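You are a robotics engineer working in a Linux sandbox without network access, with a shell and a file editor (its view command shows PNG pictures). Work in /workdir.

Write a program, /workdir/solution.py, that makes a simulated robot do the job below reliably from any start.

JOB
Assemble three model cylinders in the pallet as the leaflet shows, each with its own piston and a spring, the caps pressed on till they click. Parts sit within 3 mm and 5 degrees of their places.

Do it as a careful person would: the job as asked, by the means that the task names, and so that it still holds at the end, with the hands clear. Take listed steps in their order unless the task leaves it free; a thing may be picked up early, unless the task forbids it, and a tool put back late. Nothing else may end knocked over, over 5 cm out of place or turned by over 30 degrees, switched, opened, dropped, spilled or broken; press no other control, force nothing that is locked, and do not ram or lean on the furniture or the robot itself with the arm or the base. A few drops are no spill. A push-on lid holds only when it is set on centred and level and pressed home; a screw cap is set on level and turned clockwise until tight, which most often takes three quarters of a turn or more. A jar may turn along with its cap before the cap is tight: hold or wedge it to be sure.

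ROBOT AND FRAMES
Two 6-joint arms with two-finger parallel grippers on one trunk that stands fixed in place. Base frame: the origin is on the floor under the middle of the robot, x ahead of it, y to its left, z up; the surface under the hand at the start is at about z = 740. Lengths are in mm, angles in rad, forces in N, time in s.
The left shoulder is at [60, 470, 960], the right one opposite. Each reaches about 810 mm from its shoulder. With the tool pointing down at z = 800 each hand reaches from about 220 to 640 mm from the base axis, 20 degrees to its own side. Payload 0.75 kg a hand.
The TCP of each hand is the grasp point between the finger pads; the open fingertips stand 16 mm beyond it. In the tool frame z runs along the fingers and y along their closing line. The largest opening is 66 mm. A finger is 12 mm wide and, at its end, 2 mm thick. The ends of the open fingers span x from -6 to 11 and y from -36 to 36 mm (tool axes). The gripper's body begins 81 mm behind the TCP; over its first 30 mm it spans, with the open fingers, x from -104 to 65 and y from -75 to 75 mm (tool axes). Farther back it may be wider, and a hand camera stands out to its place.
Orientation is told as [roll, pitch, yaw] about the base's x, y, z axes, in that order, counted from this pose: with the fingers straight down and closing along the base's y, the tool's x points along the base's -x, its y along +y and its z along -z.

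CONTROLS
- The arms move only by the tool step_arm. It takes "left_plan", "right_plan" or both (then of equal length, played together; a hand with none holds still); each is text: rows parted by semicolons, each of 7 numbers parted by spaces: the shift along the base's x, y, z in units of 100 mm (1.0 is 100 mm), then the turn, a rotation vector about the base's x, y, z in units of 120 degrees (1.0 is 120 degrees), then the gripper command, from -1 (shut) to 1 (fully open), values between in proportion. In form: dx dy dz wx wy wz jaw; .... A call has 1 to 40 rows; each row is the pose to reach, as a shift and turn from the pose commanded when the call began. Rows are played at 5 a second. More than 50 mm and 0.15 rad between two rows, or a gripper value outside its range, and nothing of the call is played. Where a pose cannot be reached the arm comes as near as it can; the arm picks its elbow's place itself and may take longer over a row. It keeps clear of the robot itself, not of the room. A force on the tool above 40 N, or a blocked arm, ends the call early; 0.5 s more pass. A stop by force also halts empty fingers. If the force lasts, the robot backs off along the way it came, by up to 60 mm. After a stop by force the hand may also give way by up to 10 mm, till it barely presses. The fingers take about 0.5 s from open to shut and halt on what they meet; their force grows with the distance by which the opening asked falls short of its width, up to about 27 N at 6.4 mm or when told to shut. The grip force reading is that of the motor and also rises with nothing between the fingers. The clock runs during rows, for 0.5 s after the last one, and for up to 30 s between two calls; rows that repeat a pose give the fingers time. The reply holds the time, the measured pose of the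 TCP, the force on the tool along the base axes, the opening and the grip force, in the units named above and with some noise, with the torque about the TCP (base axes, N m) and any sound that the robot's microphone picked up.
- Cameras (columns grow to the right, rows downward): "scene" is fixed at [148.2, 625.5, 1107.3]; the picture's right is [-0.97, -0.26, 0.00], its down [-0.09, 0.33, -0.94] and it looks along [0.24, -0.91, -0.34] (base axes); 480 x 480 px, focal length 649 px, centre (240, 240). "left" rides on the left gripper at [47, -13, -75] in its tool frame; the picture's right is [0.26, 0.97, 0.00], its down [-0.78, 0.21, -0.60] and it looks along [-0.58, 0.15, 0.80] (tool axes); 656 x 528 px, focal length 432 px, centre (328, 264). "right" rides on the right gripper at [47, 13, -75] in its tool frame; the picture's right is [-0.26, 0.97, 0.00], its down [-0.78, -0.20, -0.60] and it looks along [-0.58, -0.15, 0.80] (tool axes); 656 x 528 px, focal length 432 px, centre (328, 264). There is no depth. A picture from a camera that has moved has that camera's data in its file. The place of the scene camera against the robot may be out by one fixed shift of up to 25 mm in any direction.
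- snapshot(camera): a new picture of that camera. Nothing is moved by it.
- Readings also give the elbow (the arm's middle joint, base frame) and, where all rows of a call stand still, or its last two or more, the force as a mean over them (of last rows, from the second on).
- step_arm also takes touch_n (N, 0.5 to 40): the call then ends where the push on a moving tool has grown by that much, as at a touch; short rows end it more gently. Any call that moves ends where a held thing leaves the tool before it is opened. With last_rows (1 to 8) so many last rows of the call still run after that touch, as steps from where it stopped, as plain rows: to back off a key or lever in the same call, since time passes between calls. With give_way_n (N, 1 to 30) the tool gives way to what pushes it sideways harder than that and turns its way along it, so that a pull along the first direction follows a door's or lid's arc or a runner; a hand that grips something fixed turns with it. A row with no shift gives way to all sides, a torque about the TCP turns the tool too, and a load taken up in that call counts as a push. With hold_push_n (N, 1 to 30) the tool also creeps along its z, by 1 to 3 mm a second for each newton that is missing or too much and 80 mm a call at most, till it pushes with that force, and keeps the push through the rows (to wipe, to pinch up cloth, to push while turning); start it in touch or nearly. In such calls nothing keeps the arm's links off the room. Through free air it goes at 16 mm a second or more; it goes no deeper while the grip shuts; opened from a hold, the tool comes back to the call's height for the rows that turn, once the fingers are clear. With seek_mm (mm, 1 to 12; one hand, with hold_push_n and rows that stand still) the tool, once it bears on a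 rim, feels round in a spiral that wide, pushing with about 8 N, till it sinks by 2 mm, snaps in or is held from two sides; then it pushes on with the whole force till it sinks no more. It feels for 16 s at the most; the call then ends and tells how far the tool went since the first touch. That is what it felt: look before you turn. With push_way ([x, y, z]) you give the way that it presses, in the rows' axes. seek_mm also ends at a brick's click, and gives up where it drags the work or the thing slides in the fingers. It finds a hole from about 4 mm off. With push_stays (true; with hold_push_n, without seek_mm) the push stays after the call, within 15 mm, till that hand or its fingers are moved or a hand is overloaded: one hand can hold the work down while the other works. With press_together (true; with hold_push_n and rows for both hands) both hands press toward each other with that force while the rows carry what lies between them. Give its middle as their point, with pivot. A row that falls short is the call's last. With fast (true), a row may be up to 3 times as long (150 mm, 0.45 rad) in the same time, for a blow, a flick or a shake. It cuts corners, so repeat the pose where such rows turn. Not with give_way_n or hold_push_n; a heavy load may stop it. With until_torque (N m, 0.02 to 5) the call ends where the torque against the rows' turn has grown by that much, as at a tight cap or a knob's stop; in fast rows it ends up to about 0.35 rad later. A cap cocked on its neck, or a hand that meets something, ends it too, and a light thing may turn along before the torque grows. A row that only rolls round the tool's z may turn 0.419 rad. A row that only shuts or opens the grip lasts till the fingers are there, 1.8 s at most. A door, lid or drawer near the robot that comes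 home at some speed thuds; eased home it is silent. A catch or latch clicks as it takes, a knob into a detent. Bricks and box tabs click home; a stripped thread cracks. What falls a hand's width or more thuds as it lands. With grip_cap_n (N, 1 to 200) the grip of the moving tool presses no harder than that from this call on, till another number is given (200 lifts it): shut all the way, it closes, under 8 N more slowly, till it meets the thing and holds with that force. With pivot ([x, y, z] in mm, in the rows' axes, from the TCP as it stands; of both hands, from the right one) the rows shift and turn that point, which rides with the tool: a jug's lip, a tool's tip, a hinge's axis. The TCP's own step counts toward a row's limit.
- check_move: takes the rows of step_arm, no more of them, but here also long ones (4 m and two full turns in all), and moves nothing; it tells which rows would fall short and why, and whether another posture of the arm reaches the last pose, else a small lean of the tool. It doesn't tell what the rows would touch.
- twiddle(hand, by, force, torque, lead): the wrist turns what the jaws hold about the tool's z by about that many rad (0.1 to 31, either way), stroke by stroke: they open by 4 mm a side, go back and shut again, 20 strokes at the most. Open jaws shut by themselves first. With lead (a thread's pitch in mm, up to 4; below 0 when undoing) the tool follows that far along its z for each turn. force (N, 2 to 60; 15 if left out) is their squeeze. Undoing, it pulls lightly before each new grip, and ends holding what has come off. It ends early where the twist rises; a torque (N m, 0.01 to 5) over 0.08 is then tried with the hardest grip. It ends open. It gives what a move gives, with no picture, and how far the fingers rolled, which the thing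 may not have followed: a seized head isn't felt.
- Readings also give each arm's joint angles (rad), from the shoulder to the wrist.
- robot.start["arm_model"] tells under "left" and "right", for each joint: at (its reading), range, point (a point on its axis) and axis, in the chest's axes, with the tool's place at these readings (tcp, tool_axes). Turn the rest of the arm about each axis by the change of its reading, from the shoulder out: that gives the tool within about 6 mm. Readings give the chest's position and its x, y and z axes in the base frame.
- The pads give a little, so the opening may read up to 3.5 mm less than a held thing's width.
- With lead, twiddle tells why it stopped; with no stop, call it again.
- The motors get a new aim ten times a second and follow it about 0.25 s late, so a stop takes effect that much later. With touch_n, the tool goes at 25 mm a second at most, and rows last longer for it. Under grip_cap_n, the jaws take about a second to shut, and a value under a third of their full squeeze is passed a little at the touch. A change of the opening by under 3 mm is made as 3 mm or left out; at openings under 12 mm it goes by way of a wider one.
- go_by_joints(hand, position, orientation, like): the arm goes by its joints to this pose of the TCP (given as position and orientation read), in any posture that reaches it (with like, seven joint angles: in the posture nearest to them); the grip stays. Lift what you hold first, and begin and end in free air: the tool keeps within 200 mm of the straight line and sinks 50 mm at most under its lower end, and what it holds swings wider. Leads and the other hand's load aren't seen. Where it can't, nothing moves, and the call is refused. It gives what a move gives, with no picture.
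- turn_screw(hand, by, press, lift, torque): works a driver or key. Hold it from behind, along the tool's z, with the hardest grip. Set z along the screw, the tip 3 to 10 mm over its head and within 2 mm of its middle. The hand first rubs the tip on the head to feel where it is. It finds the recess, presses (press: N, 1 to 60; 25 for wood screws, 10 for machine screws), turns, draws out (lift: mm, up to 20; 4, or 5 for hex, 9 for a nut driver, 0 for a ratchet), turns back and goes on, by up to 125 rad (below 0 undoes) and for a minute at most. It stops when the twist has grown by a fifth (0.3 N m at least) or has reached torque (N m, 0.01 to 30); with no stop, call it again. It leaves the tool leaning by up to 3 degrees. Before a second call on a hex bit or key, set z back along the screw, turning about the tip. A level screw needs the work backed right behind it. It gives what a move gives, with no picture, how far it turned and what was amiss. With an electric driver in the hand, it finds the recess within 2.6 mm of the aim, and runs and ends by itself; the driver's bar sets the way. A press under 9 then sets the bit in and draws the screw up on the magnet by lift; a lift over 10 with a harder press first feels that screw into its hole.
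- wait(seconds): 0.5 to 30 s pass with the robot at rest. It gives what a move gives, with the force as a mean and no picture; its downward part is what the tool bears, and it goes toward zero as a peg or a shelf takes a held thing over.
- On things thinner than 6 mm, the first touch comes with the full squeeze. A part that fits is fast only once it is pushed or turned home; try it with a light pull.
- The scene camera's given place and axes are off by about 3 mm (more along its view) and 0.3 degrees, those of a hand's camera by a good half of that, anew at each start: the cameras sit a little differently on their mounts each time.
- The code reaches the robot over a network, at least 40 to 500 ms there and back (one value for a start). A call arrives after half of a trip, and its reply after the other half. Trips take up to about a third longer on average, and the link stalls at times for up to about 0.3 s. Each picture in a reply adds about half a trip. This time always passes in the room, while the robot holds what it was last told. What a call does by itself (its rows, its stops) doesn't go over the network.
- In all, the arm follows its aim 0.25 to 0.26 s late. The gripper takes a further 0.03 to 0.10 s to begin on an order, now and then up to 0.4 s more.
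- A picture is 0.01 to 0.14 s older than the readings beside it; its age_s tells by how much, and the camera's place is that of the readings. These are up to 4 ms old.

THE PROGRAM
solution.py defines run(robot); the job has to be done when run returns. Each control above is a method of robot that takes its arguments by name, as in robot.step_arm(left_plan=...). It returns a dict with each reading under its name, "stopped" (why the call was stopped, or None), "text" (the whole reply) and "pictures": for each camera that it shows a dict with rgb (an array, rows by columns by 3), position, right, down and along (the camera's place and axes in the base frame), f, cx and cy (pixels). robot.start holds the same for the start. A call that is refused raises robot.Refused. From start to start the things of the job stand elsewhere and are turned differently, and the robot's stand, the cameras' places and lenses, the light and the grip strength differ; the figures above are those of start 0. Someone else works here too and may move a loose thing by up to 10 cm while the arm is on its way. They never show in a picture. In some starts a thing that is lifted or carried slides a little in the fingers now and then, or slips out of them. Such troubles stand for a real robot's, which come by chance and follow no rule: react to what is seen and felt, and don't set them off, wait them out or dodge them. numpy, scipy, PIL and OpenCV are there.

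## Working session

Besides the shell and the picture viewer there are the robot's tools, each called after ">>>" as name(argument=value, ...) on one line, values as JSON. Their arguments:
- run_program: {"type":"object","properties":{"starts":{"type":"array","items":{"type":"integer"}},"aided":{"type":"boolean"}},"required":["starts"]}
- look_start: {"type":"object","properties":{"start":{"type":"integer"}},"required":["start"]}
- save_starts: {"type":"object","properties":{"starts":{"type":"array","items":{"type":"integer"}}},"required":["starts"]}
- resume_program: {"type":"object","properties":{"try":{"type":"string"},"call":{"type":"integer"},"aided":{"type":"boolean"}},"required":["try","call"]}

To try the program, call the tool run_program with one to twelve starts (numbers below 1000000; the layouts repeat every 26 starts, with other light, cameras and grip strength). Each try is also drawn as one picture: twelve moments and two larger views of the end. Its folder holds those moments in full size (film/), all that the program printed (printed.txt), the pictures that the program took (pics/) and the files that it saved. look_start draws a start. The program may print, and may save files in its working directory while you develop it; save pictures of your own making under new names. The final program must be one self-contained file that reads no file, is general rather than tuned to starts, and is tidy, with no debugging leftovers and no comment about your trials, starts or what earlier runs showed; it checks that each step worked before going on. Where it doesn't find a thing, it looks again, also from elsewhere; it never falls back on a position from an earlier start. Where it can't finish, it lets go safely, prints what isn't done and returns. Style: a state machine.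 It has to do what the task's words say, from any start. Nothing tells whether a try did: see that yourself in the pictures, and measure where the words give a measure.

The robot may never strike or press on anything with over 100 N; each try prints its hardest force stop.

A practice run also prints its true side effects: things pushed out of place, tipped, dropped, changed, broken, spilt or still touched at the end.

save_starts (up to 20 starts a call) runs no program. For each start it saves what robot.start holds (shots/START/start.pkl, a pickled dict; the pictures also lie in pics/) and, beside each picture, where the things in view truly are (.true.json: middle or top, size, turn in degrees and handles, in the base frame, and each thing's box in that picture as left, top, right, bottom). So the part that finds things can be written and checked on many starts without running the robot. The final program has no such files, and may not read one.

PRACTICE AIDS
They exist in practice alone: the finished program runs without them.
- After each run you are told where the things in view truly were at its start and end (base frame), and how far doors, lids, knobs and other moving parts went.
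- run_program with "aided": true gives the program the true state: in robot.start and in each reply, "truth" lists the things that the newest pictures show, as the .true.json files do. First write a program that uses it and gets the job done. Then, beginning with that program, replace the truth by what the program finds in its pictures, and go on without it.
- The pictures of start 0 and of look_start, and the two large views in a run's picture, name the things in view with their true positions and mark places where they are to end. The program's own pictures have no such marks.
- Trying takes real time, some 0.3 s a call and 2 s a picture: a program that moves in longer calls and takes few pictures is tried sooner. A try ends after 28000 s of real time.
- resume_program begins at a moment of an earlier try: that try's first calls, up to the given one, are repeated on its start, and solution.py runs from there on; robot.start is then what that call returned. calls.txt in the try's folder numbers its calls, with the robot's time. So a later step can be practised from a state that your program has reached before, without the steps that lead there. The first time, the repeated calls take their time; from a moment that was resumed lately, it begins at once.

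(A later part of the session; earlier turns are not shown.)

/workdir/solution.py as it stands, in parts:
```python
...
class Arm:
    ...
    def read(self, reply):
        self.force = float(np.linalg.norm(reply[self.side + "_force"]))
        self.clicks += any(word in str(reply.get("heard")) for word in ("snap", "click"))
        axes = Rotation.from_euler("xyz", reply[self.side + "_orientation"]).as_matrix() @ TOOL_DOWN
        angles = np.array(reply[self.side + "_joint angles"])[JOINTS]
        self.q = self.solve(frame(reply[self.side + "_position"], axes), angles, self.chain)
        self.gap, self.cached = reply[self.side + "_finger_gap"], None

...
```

View /tmp/v/c_3017.png

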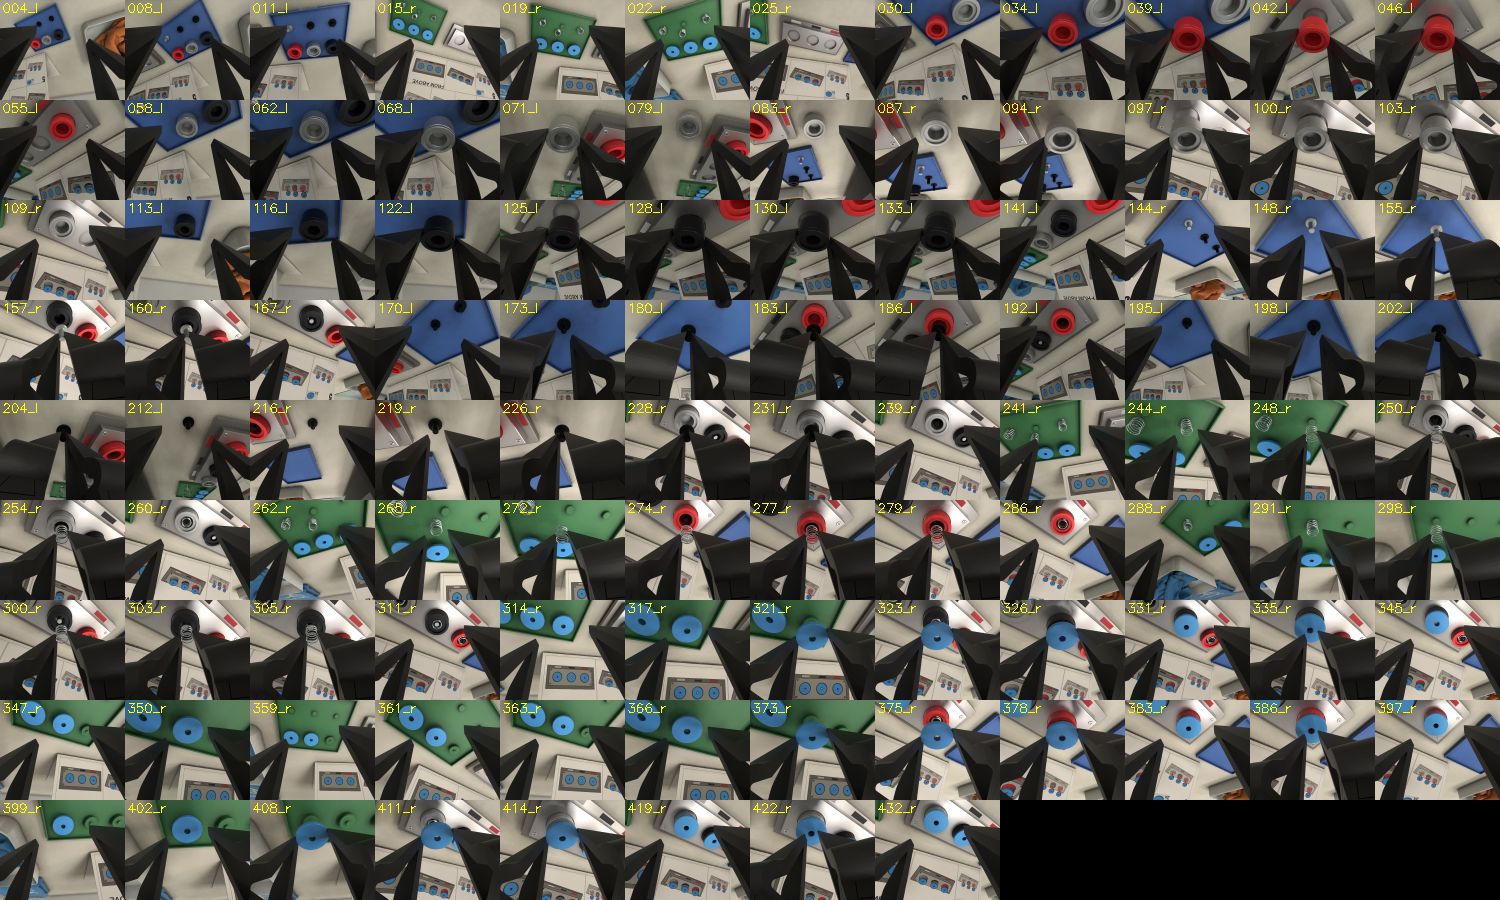

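View /tmp/v/c_3018.png

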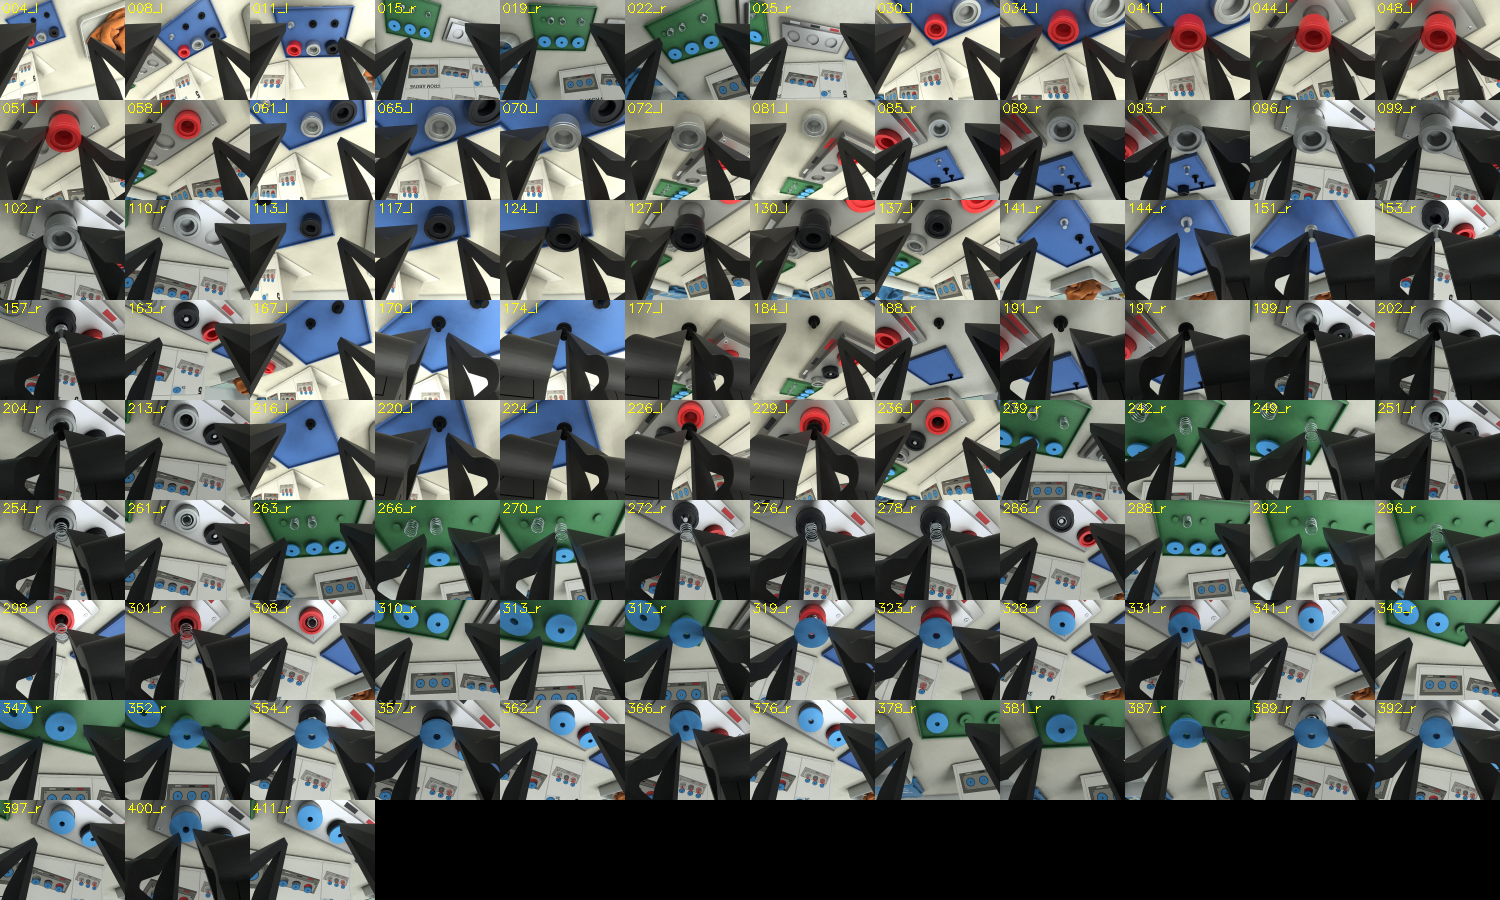

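View /tmp/v/c_3019.png

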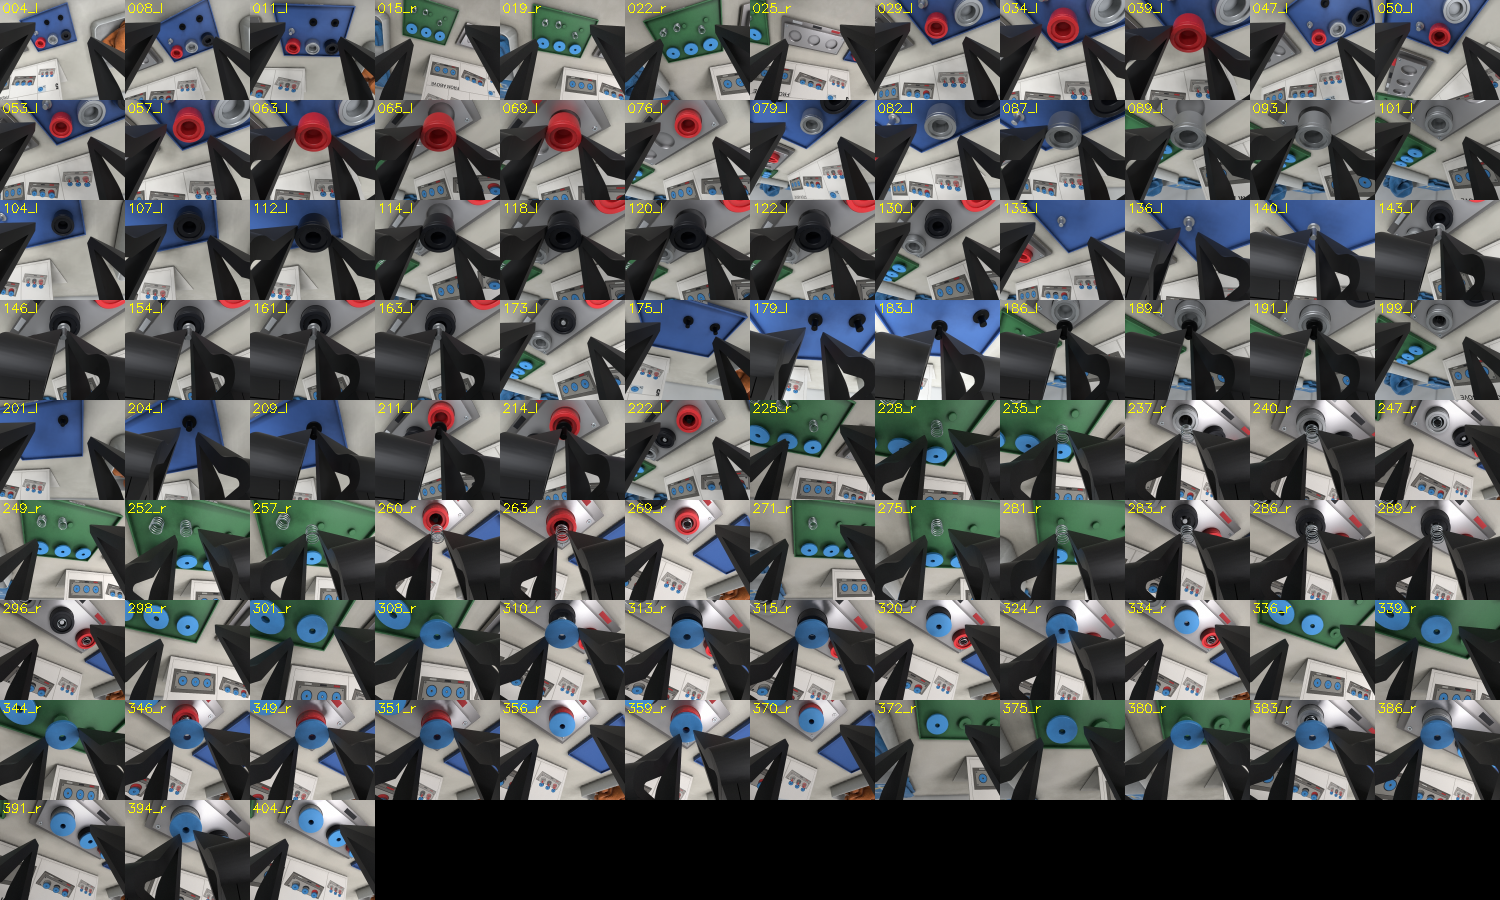

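View /tmp/v/c_3020.png

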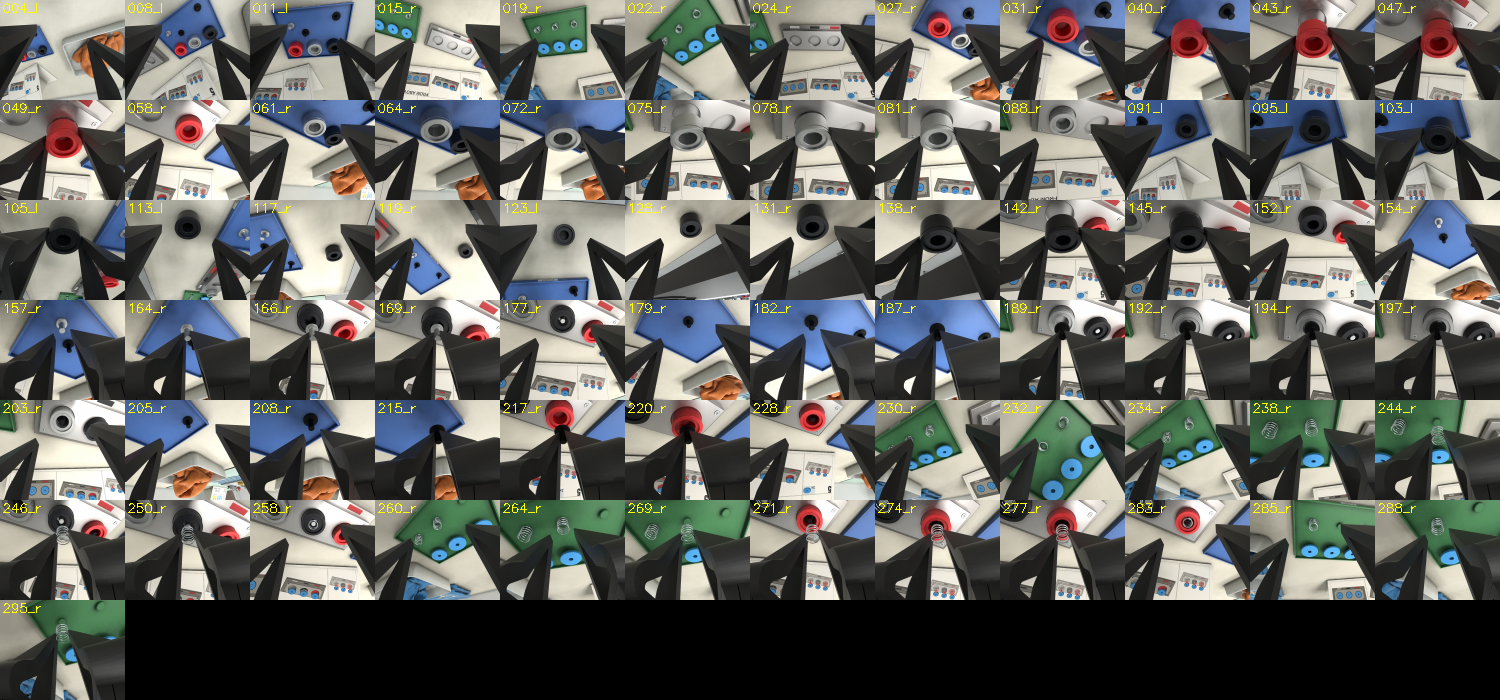

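View /tmp/v/c_3021.png

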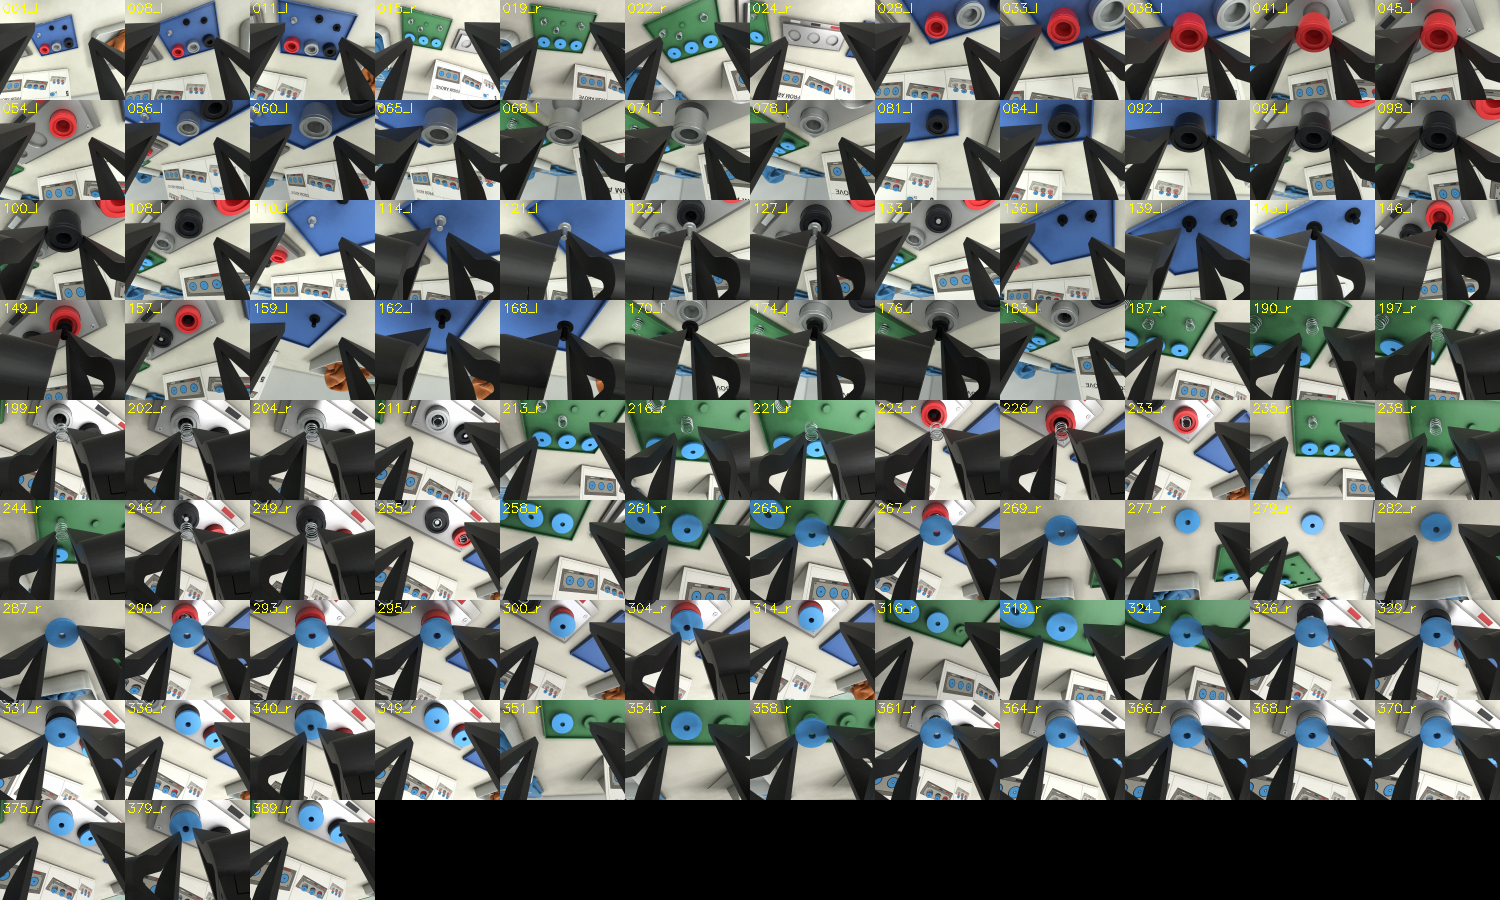

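View /tmp/v/c_3022.png

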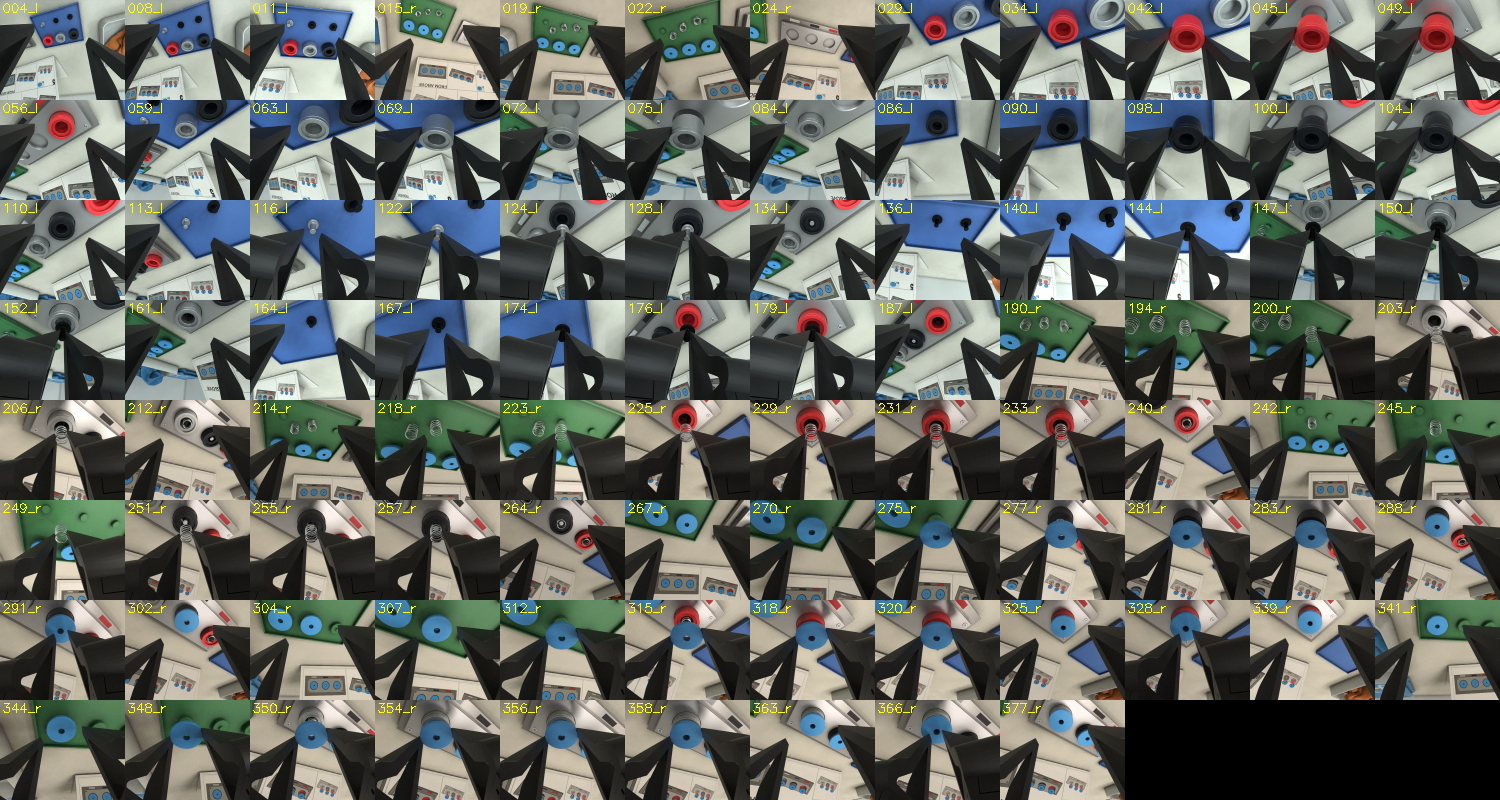

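View /tmp/v/c_3023.png

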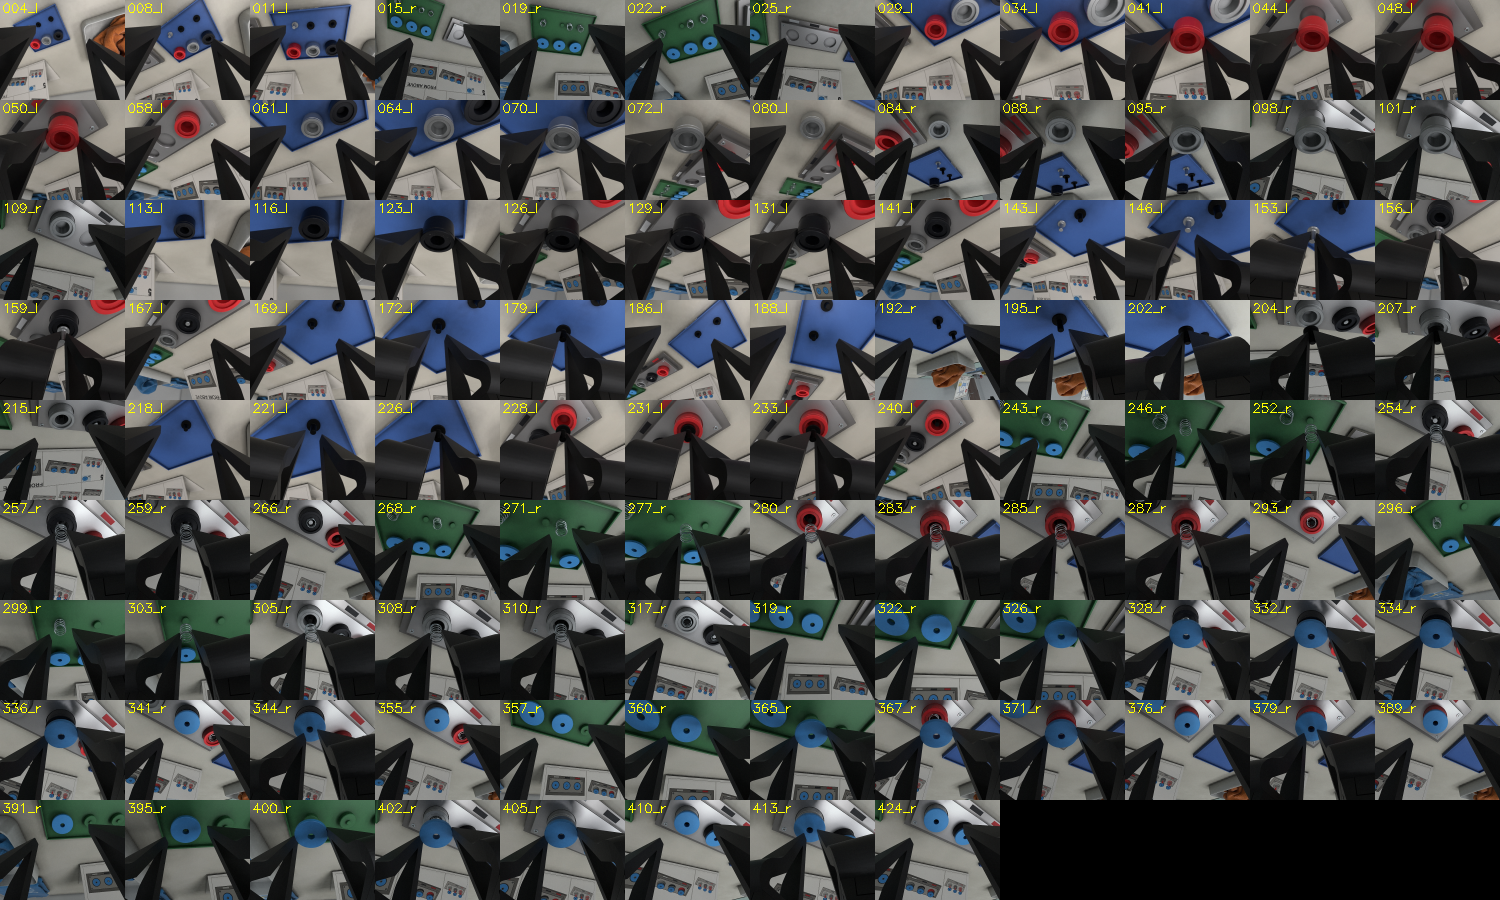

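View /tmp/v/c_3024.png

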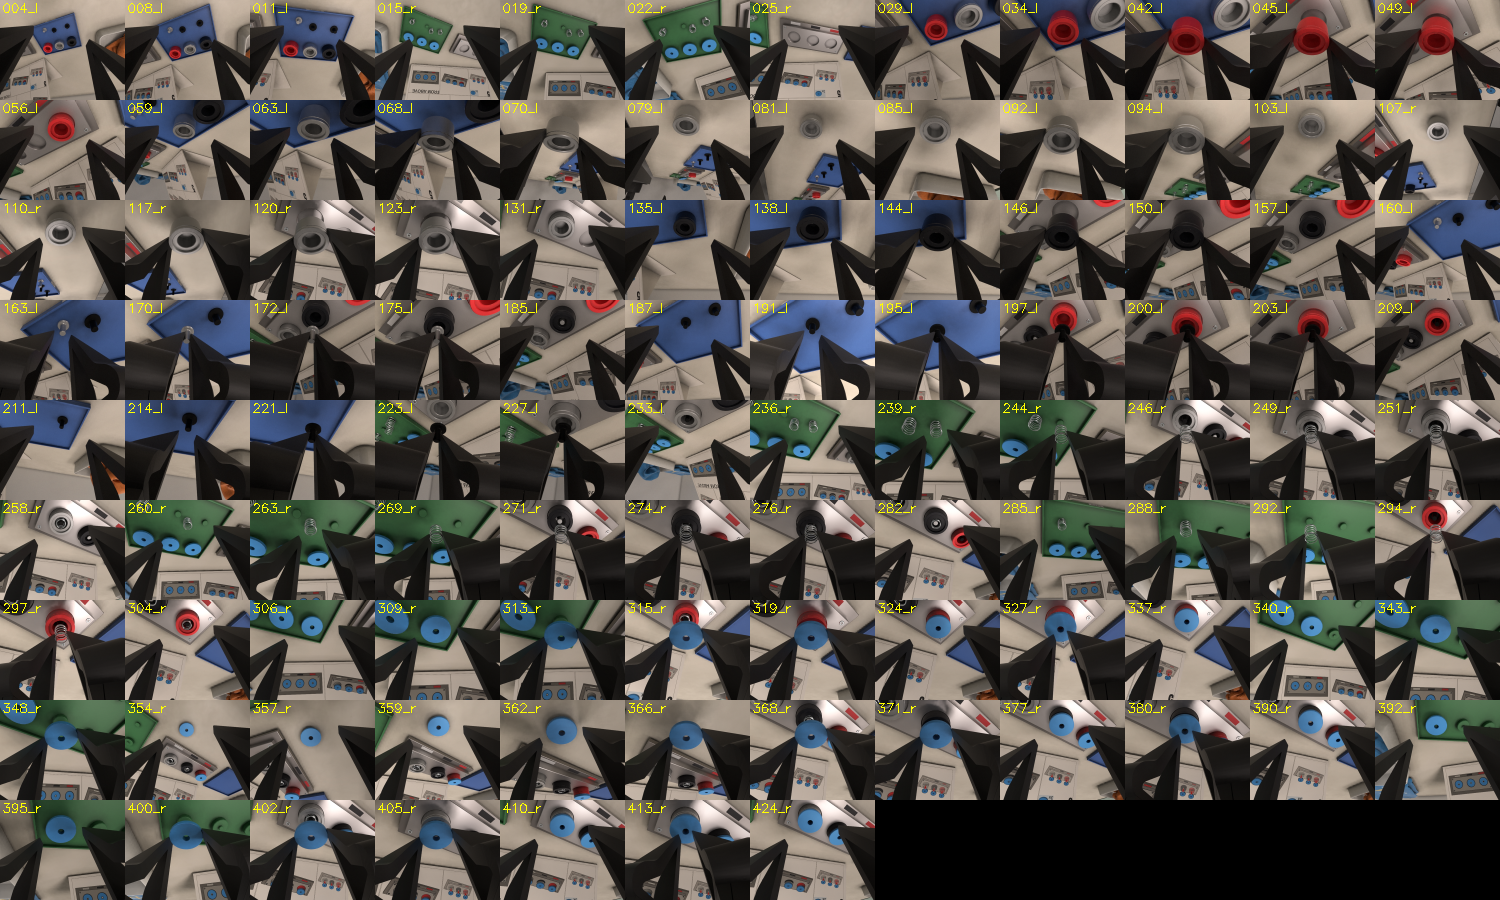

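View /tmp/v/c_3025.png

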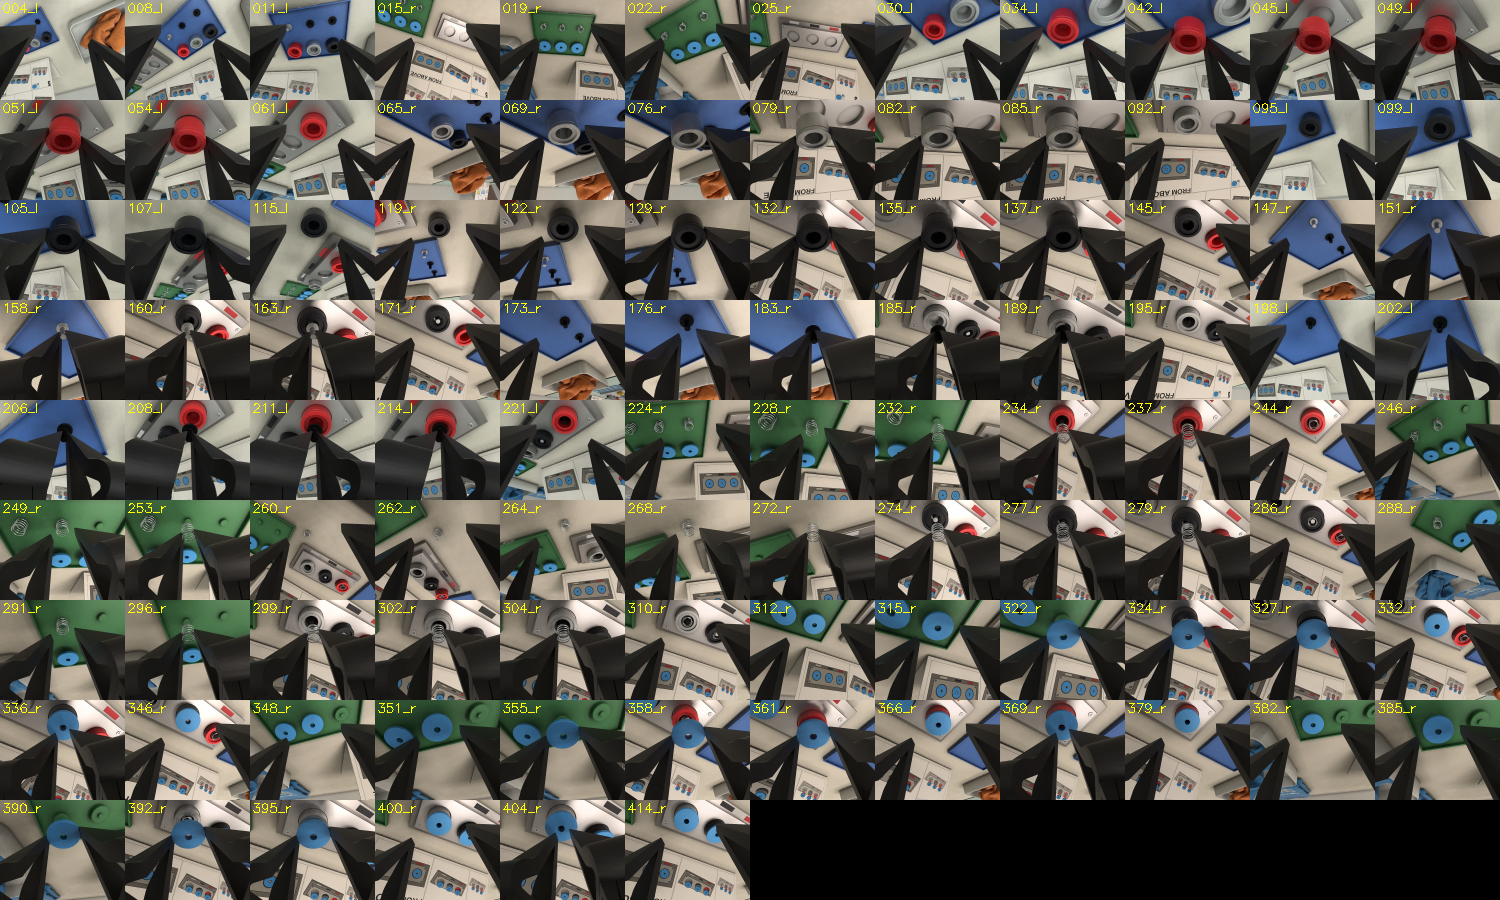

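View /tmp/v/c_3026.png

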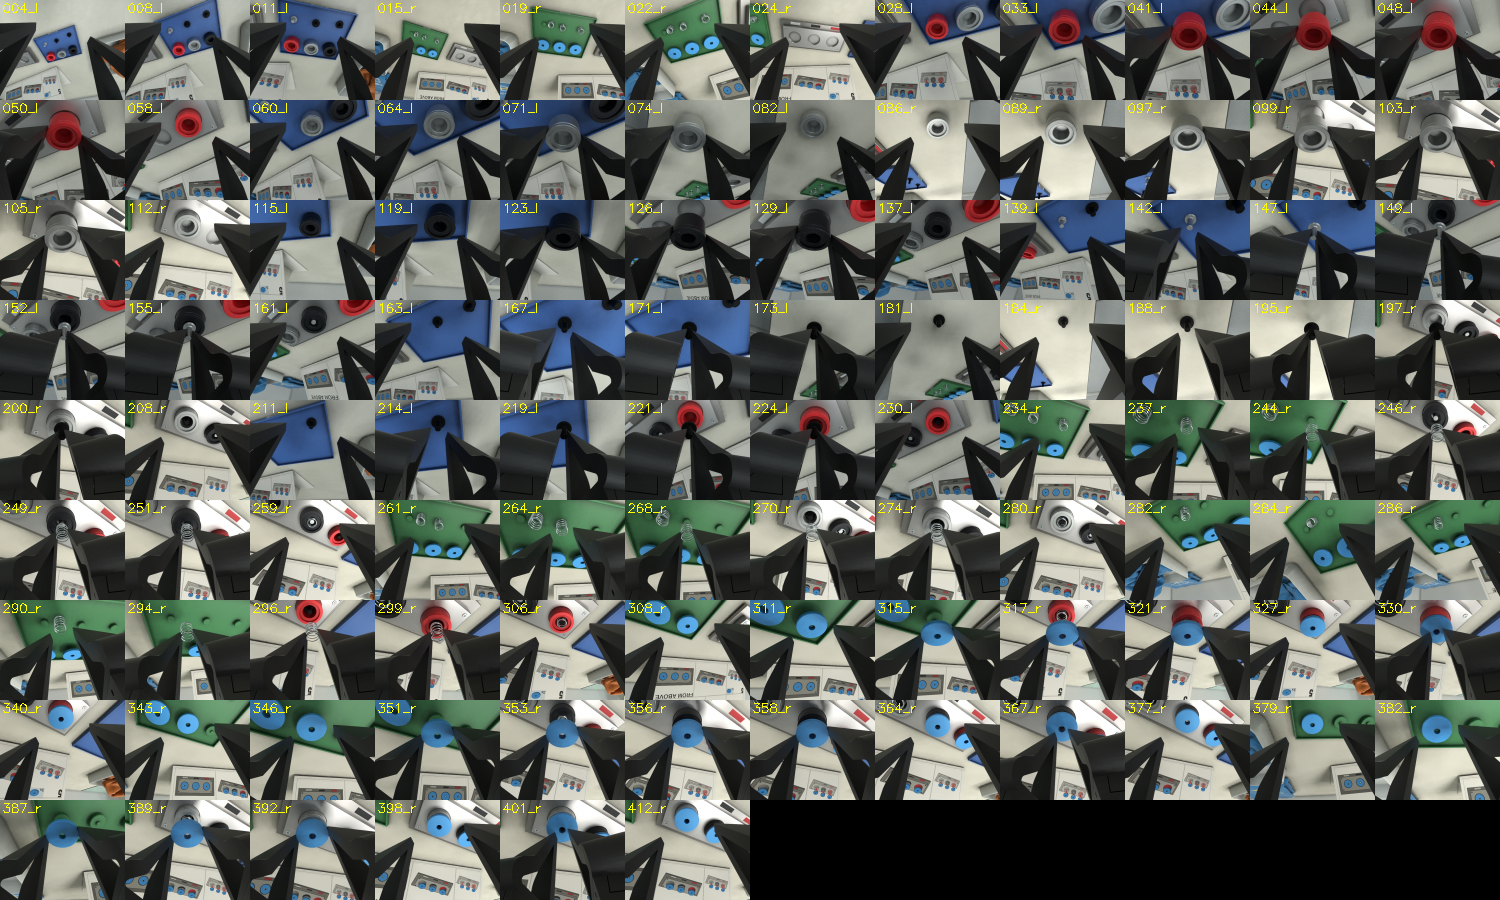

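```bash
cd /workdir && pkill -f mem.log; cmp solution.py runs/032_start3026/solution.py && cmp solution.py runs/031_start3011/solution.py && echo "file = the one tried"; python3 -c "import ast;ast.parse(open('solution.py').read());print('parses')"; grep -nE "^(import|from) " solution.py; echo "-- file access / aids / leftovers:"; grep -nE "open\(|imread|imwrite|np\.load|pickle|truth|debug|TODO|start [0-9]|trial|earlier run" solution.py; echo "-- prints:"; grep -n "print(" solution.py; tail -45 solution.py
```

```text
file = the one tried
parses
9:from collections import namedtuple
10:from contextlib import suppress
11:from itertools import product
12:from operator import itemgetter
14:import cv2
15:import numpy as np
16:from scipy.optimize import least_squares
17:from scipy.spatial.transform import Rotation
-- file access / aids / leftovers:
698:            trial = nudged(pose, np.r_[0, 0, 0, vector])
699:            score = picture.showing(shape).scores(camera, posed(trial, curve),
700:                                                  patch._replace(points=carry(trial, patch.points)), shifts, blur)
702:                best = (shifted(trial, shifts[score.argmax()]), float(score.max()))
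-- prints:
2134:                print("Not done: the %s is not fitted (%s)." % (part.name, reason))
2136:            print("All three cylinders are assembled.")
        if arm.goal[2, 3] < CARRY + 40:
            arm.travel(raised(arm.goal, 25), stride=10)
        if part is None:
            return self.finish if self.failed else self.survey
        if part in self.failed:
            return self.give_up
        if part in self.done:
            return self.choose
        if slipped:
            self.setback("it slips out of the fingers again and again")
        else:
            self.setback("the hand was stopped again and again", PATIENCE // 2)
        if part.held():
            return self.set_down if self.takers else self.bring
        arm.grip(WIDE)
        return self.verify if part.holder is not None else self.plan

    def give_up(self):
        """Leaves the part safely on the table, and goes on with the other cylinders."""
        if self.part is None:
            return self.finish
        if not self.part.held():
            return self.choose
        self.takers = [self.arm]
        return self.set_down

    def finish(self):
        """Takes the open hands clear, with a second try if a move is stopped."""
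        for arm in 2 * [self.arm, *self.arms.values()]:
            arm.opening = WIDE
            with suppress(Interrupted):
                self.park(arm)
        return self.report

    def report(self):
        for part in self.hosts:
            if part not in self.done:
                reason = self.failed.get(part) or self.failed.get(None) or "an earlier step is not done"
                print("Not done: the %s is not fitted (%s)." % (part.name, reason))
        if len(self.done) == len(self.hosts):
            print("All three cylinders are assembled.")


def run(robot):
    Job(robot).run()
```

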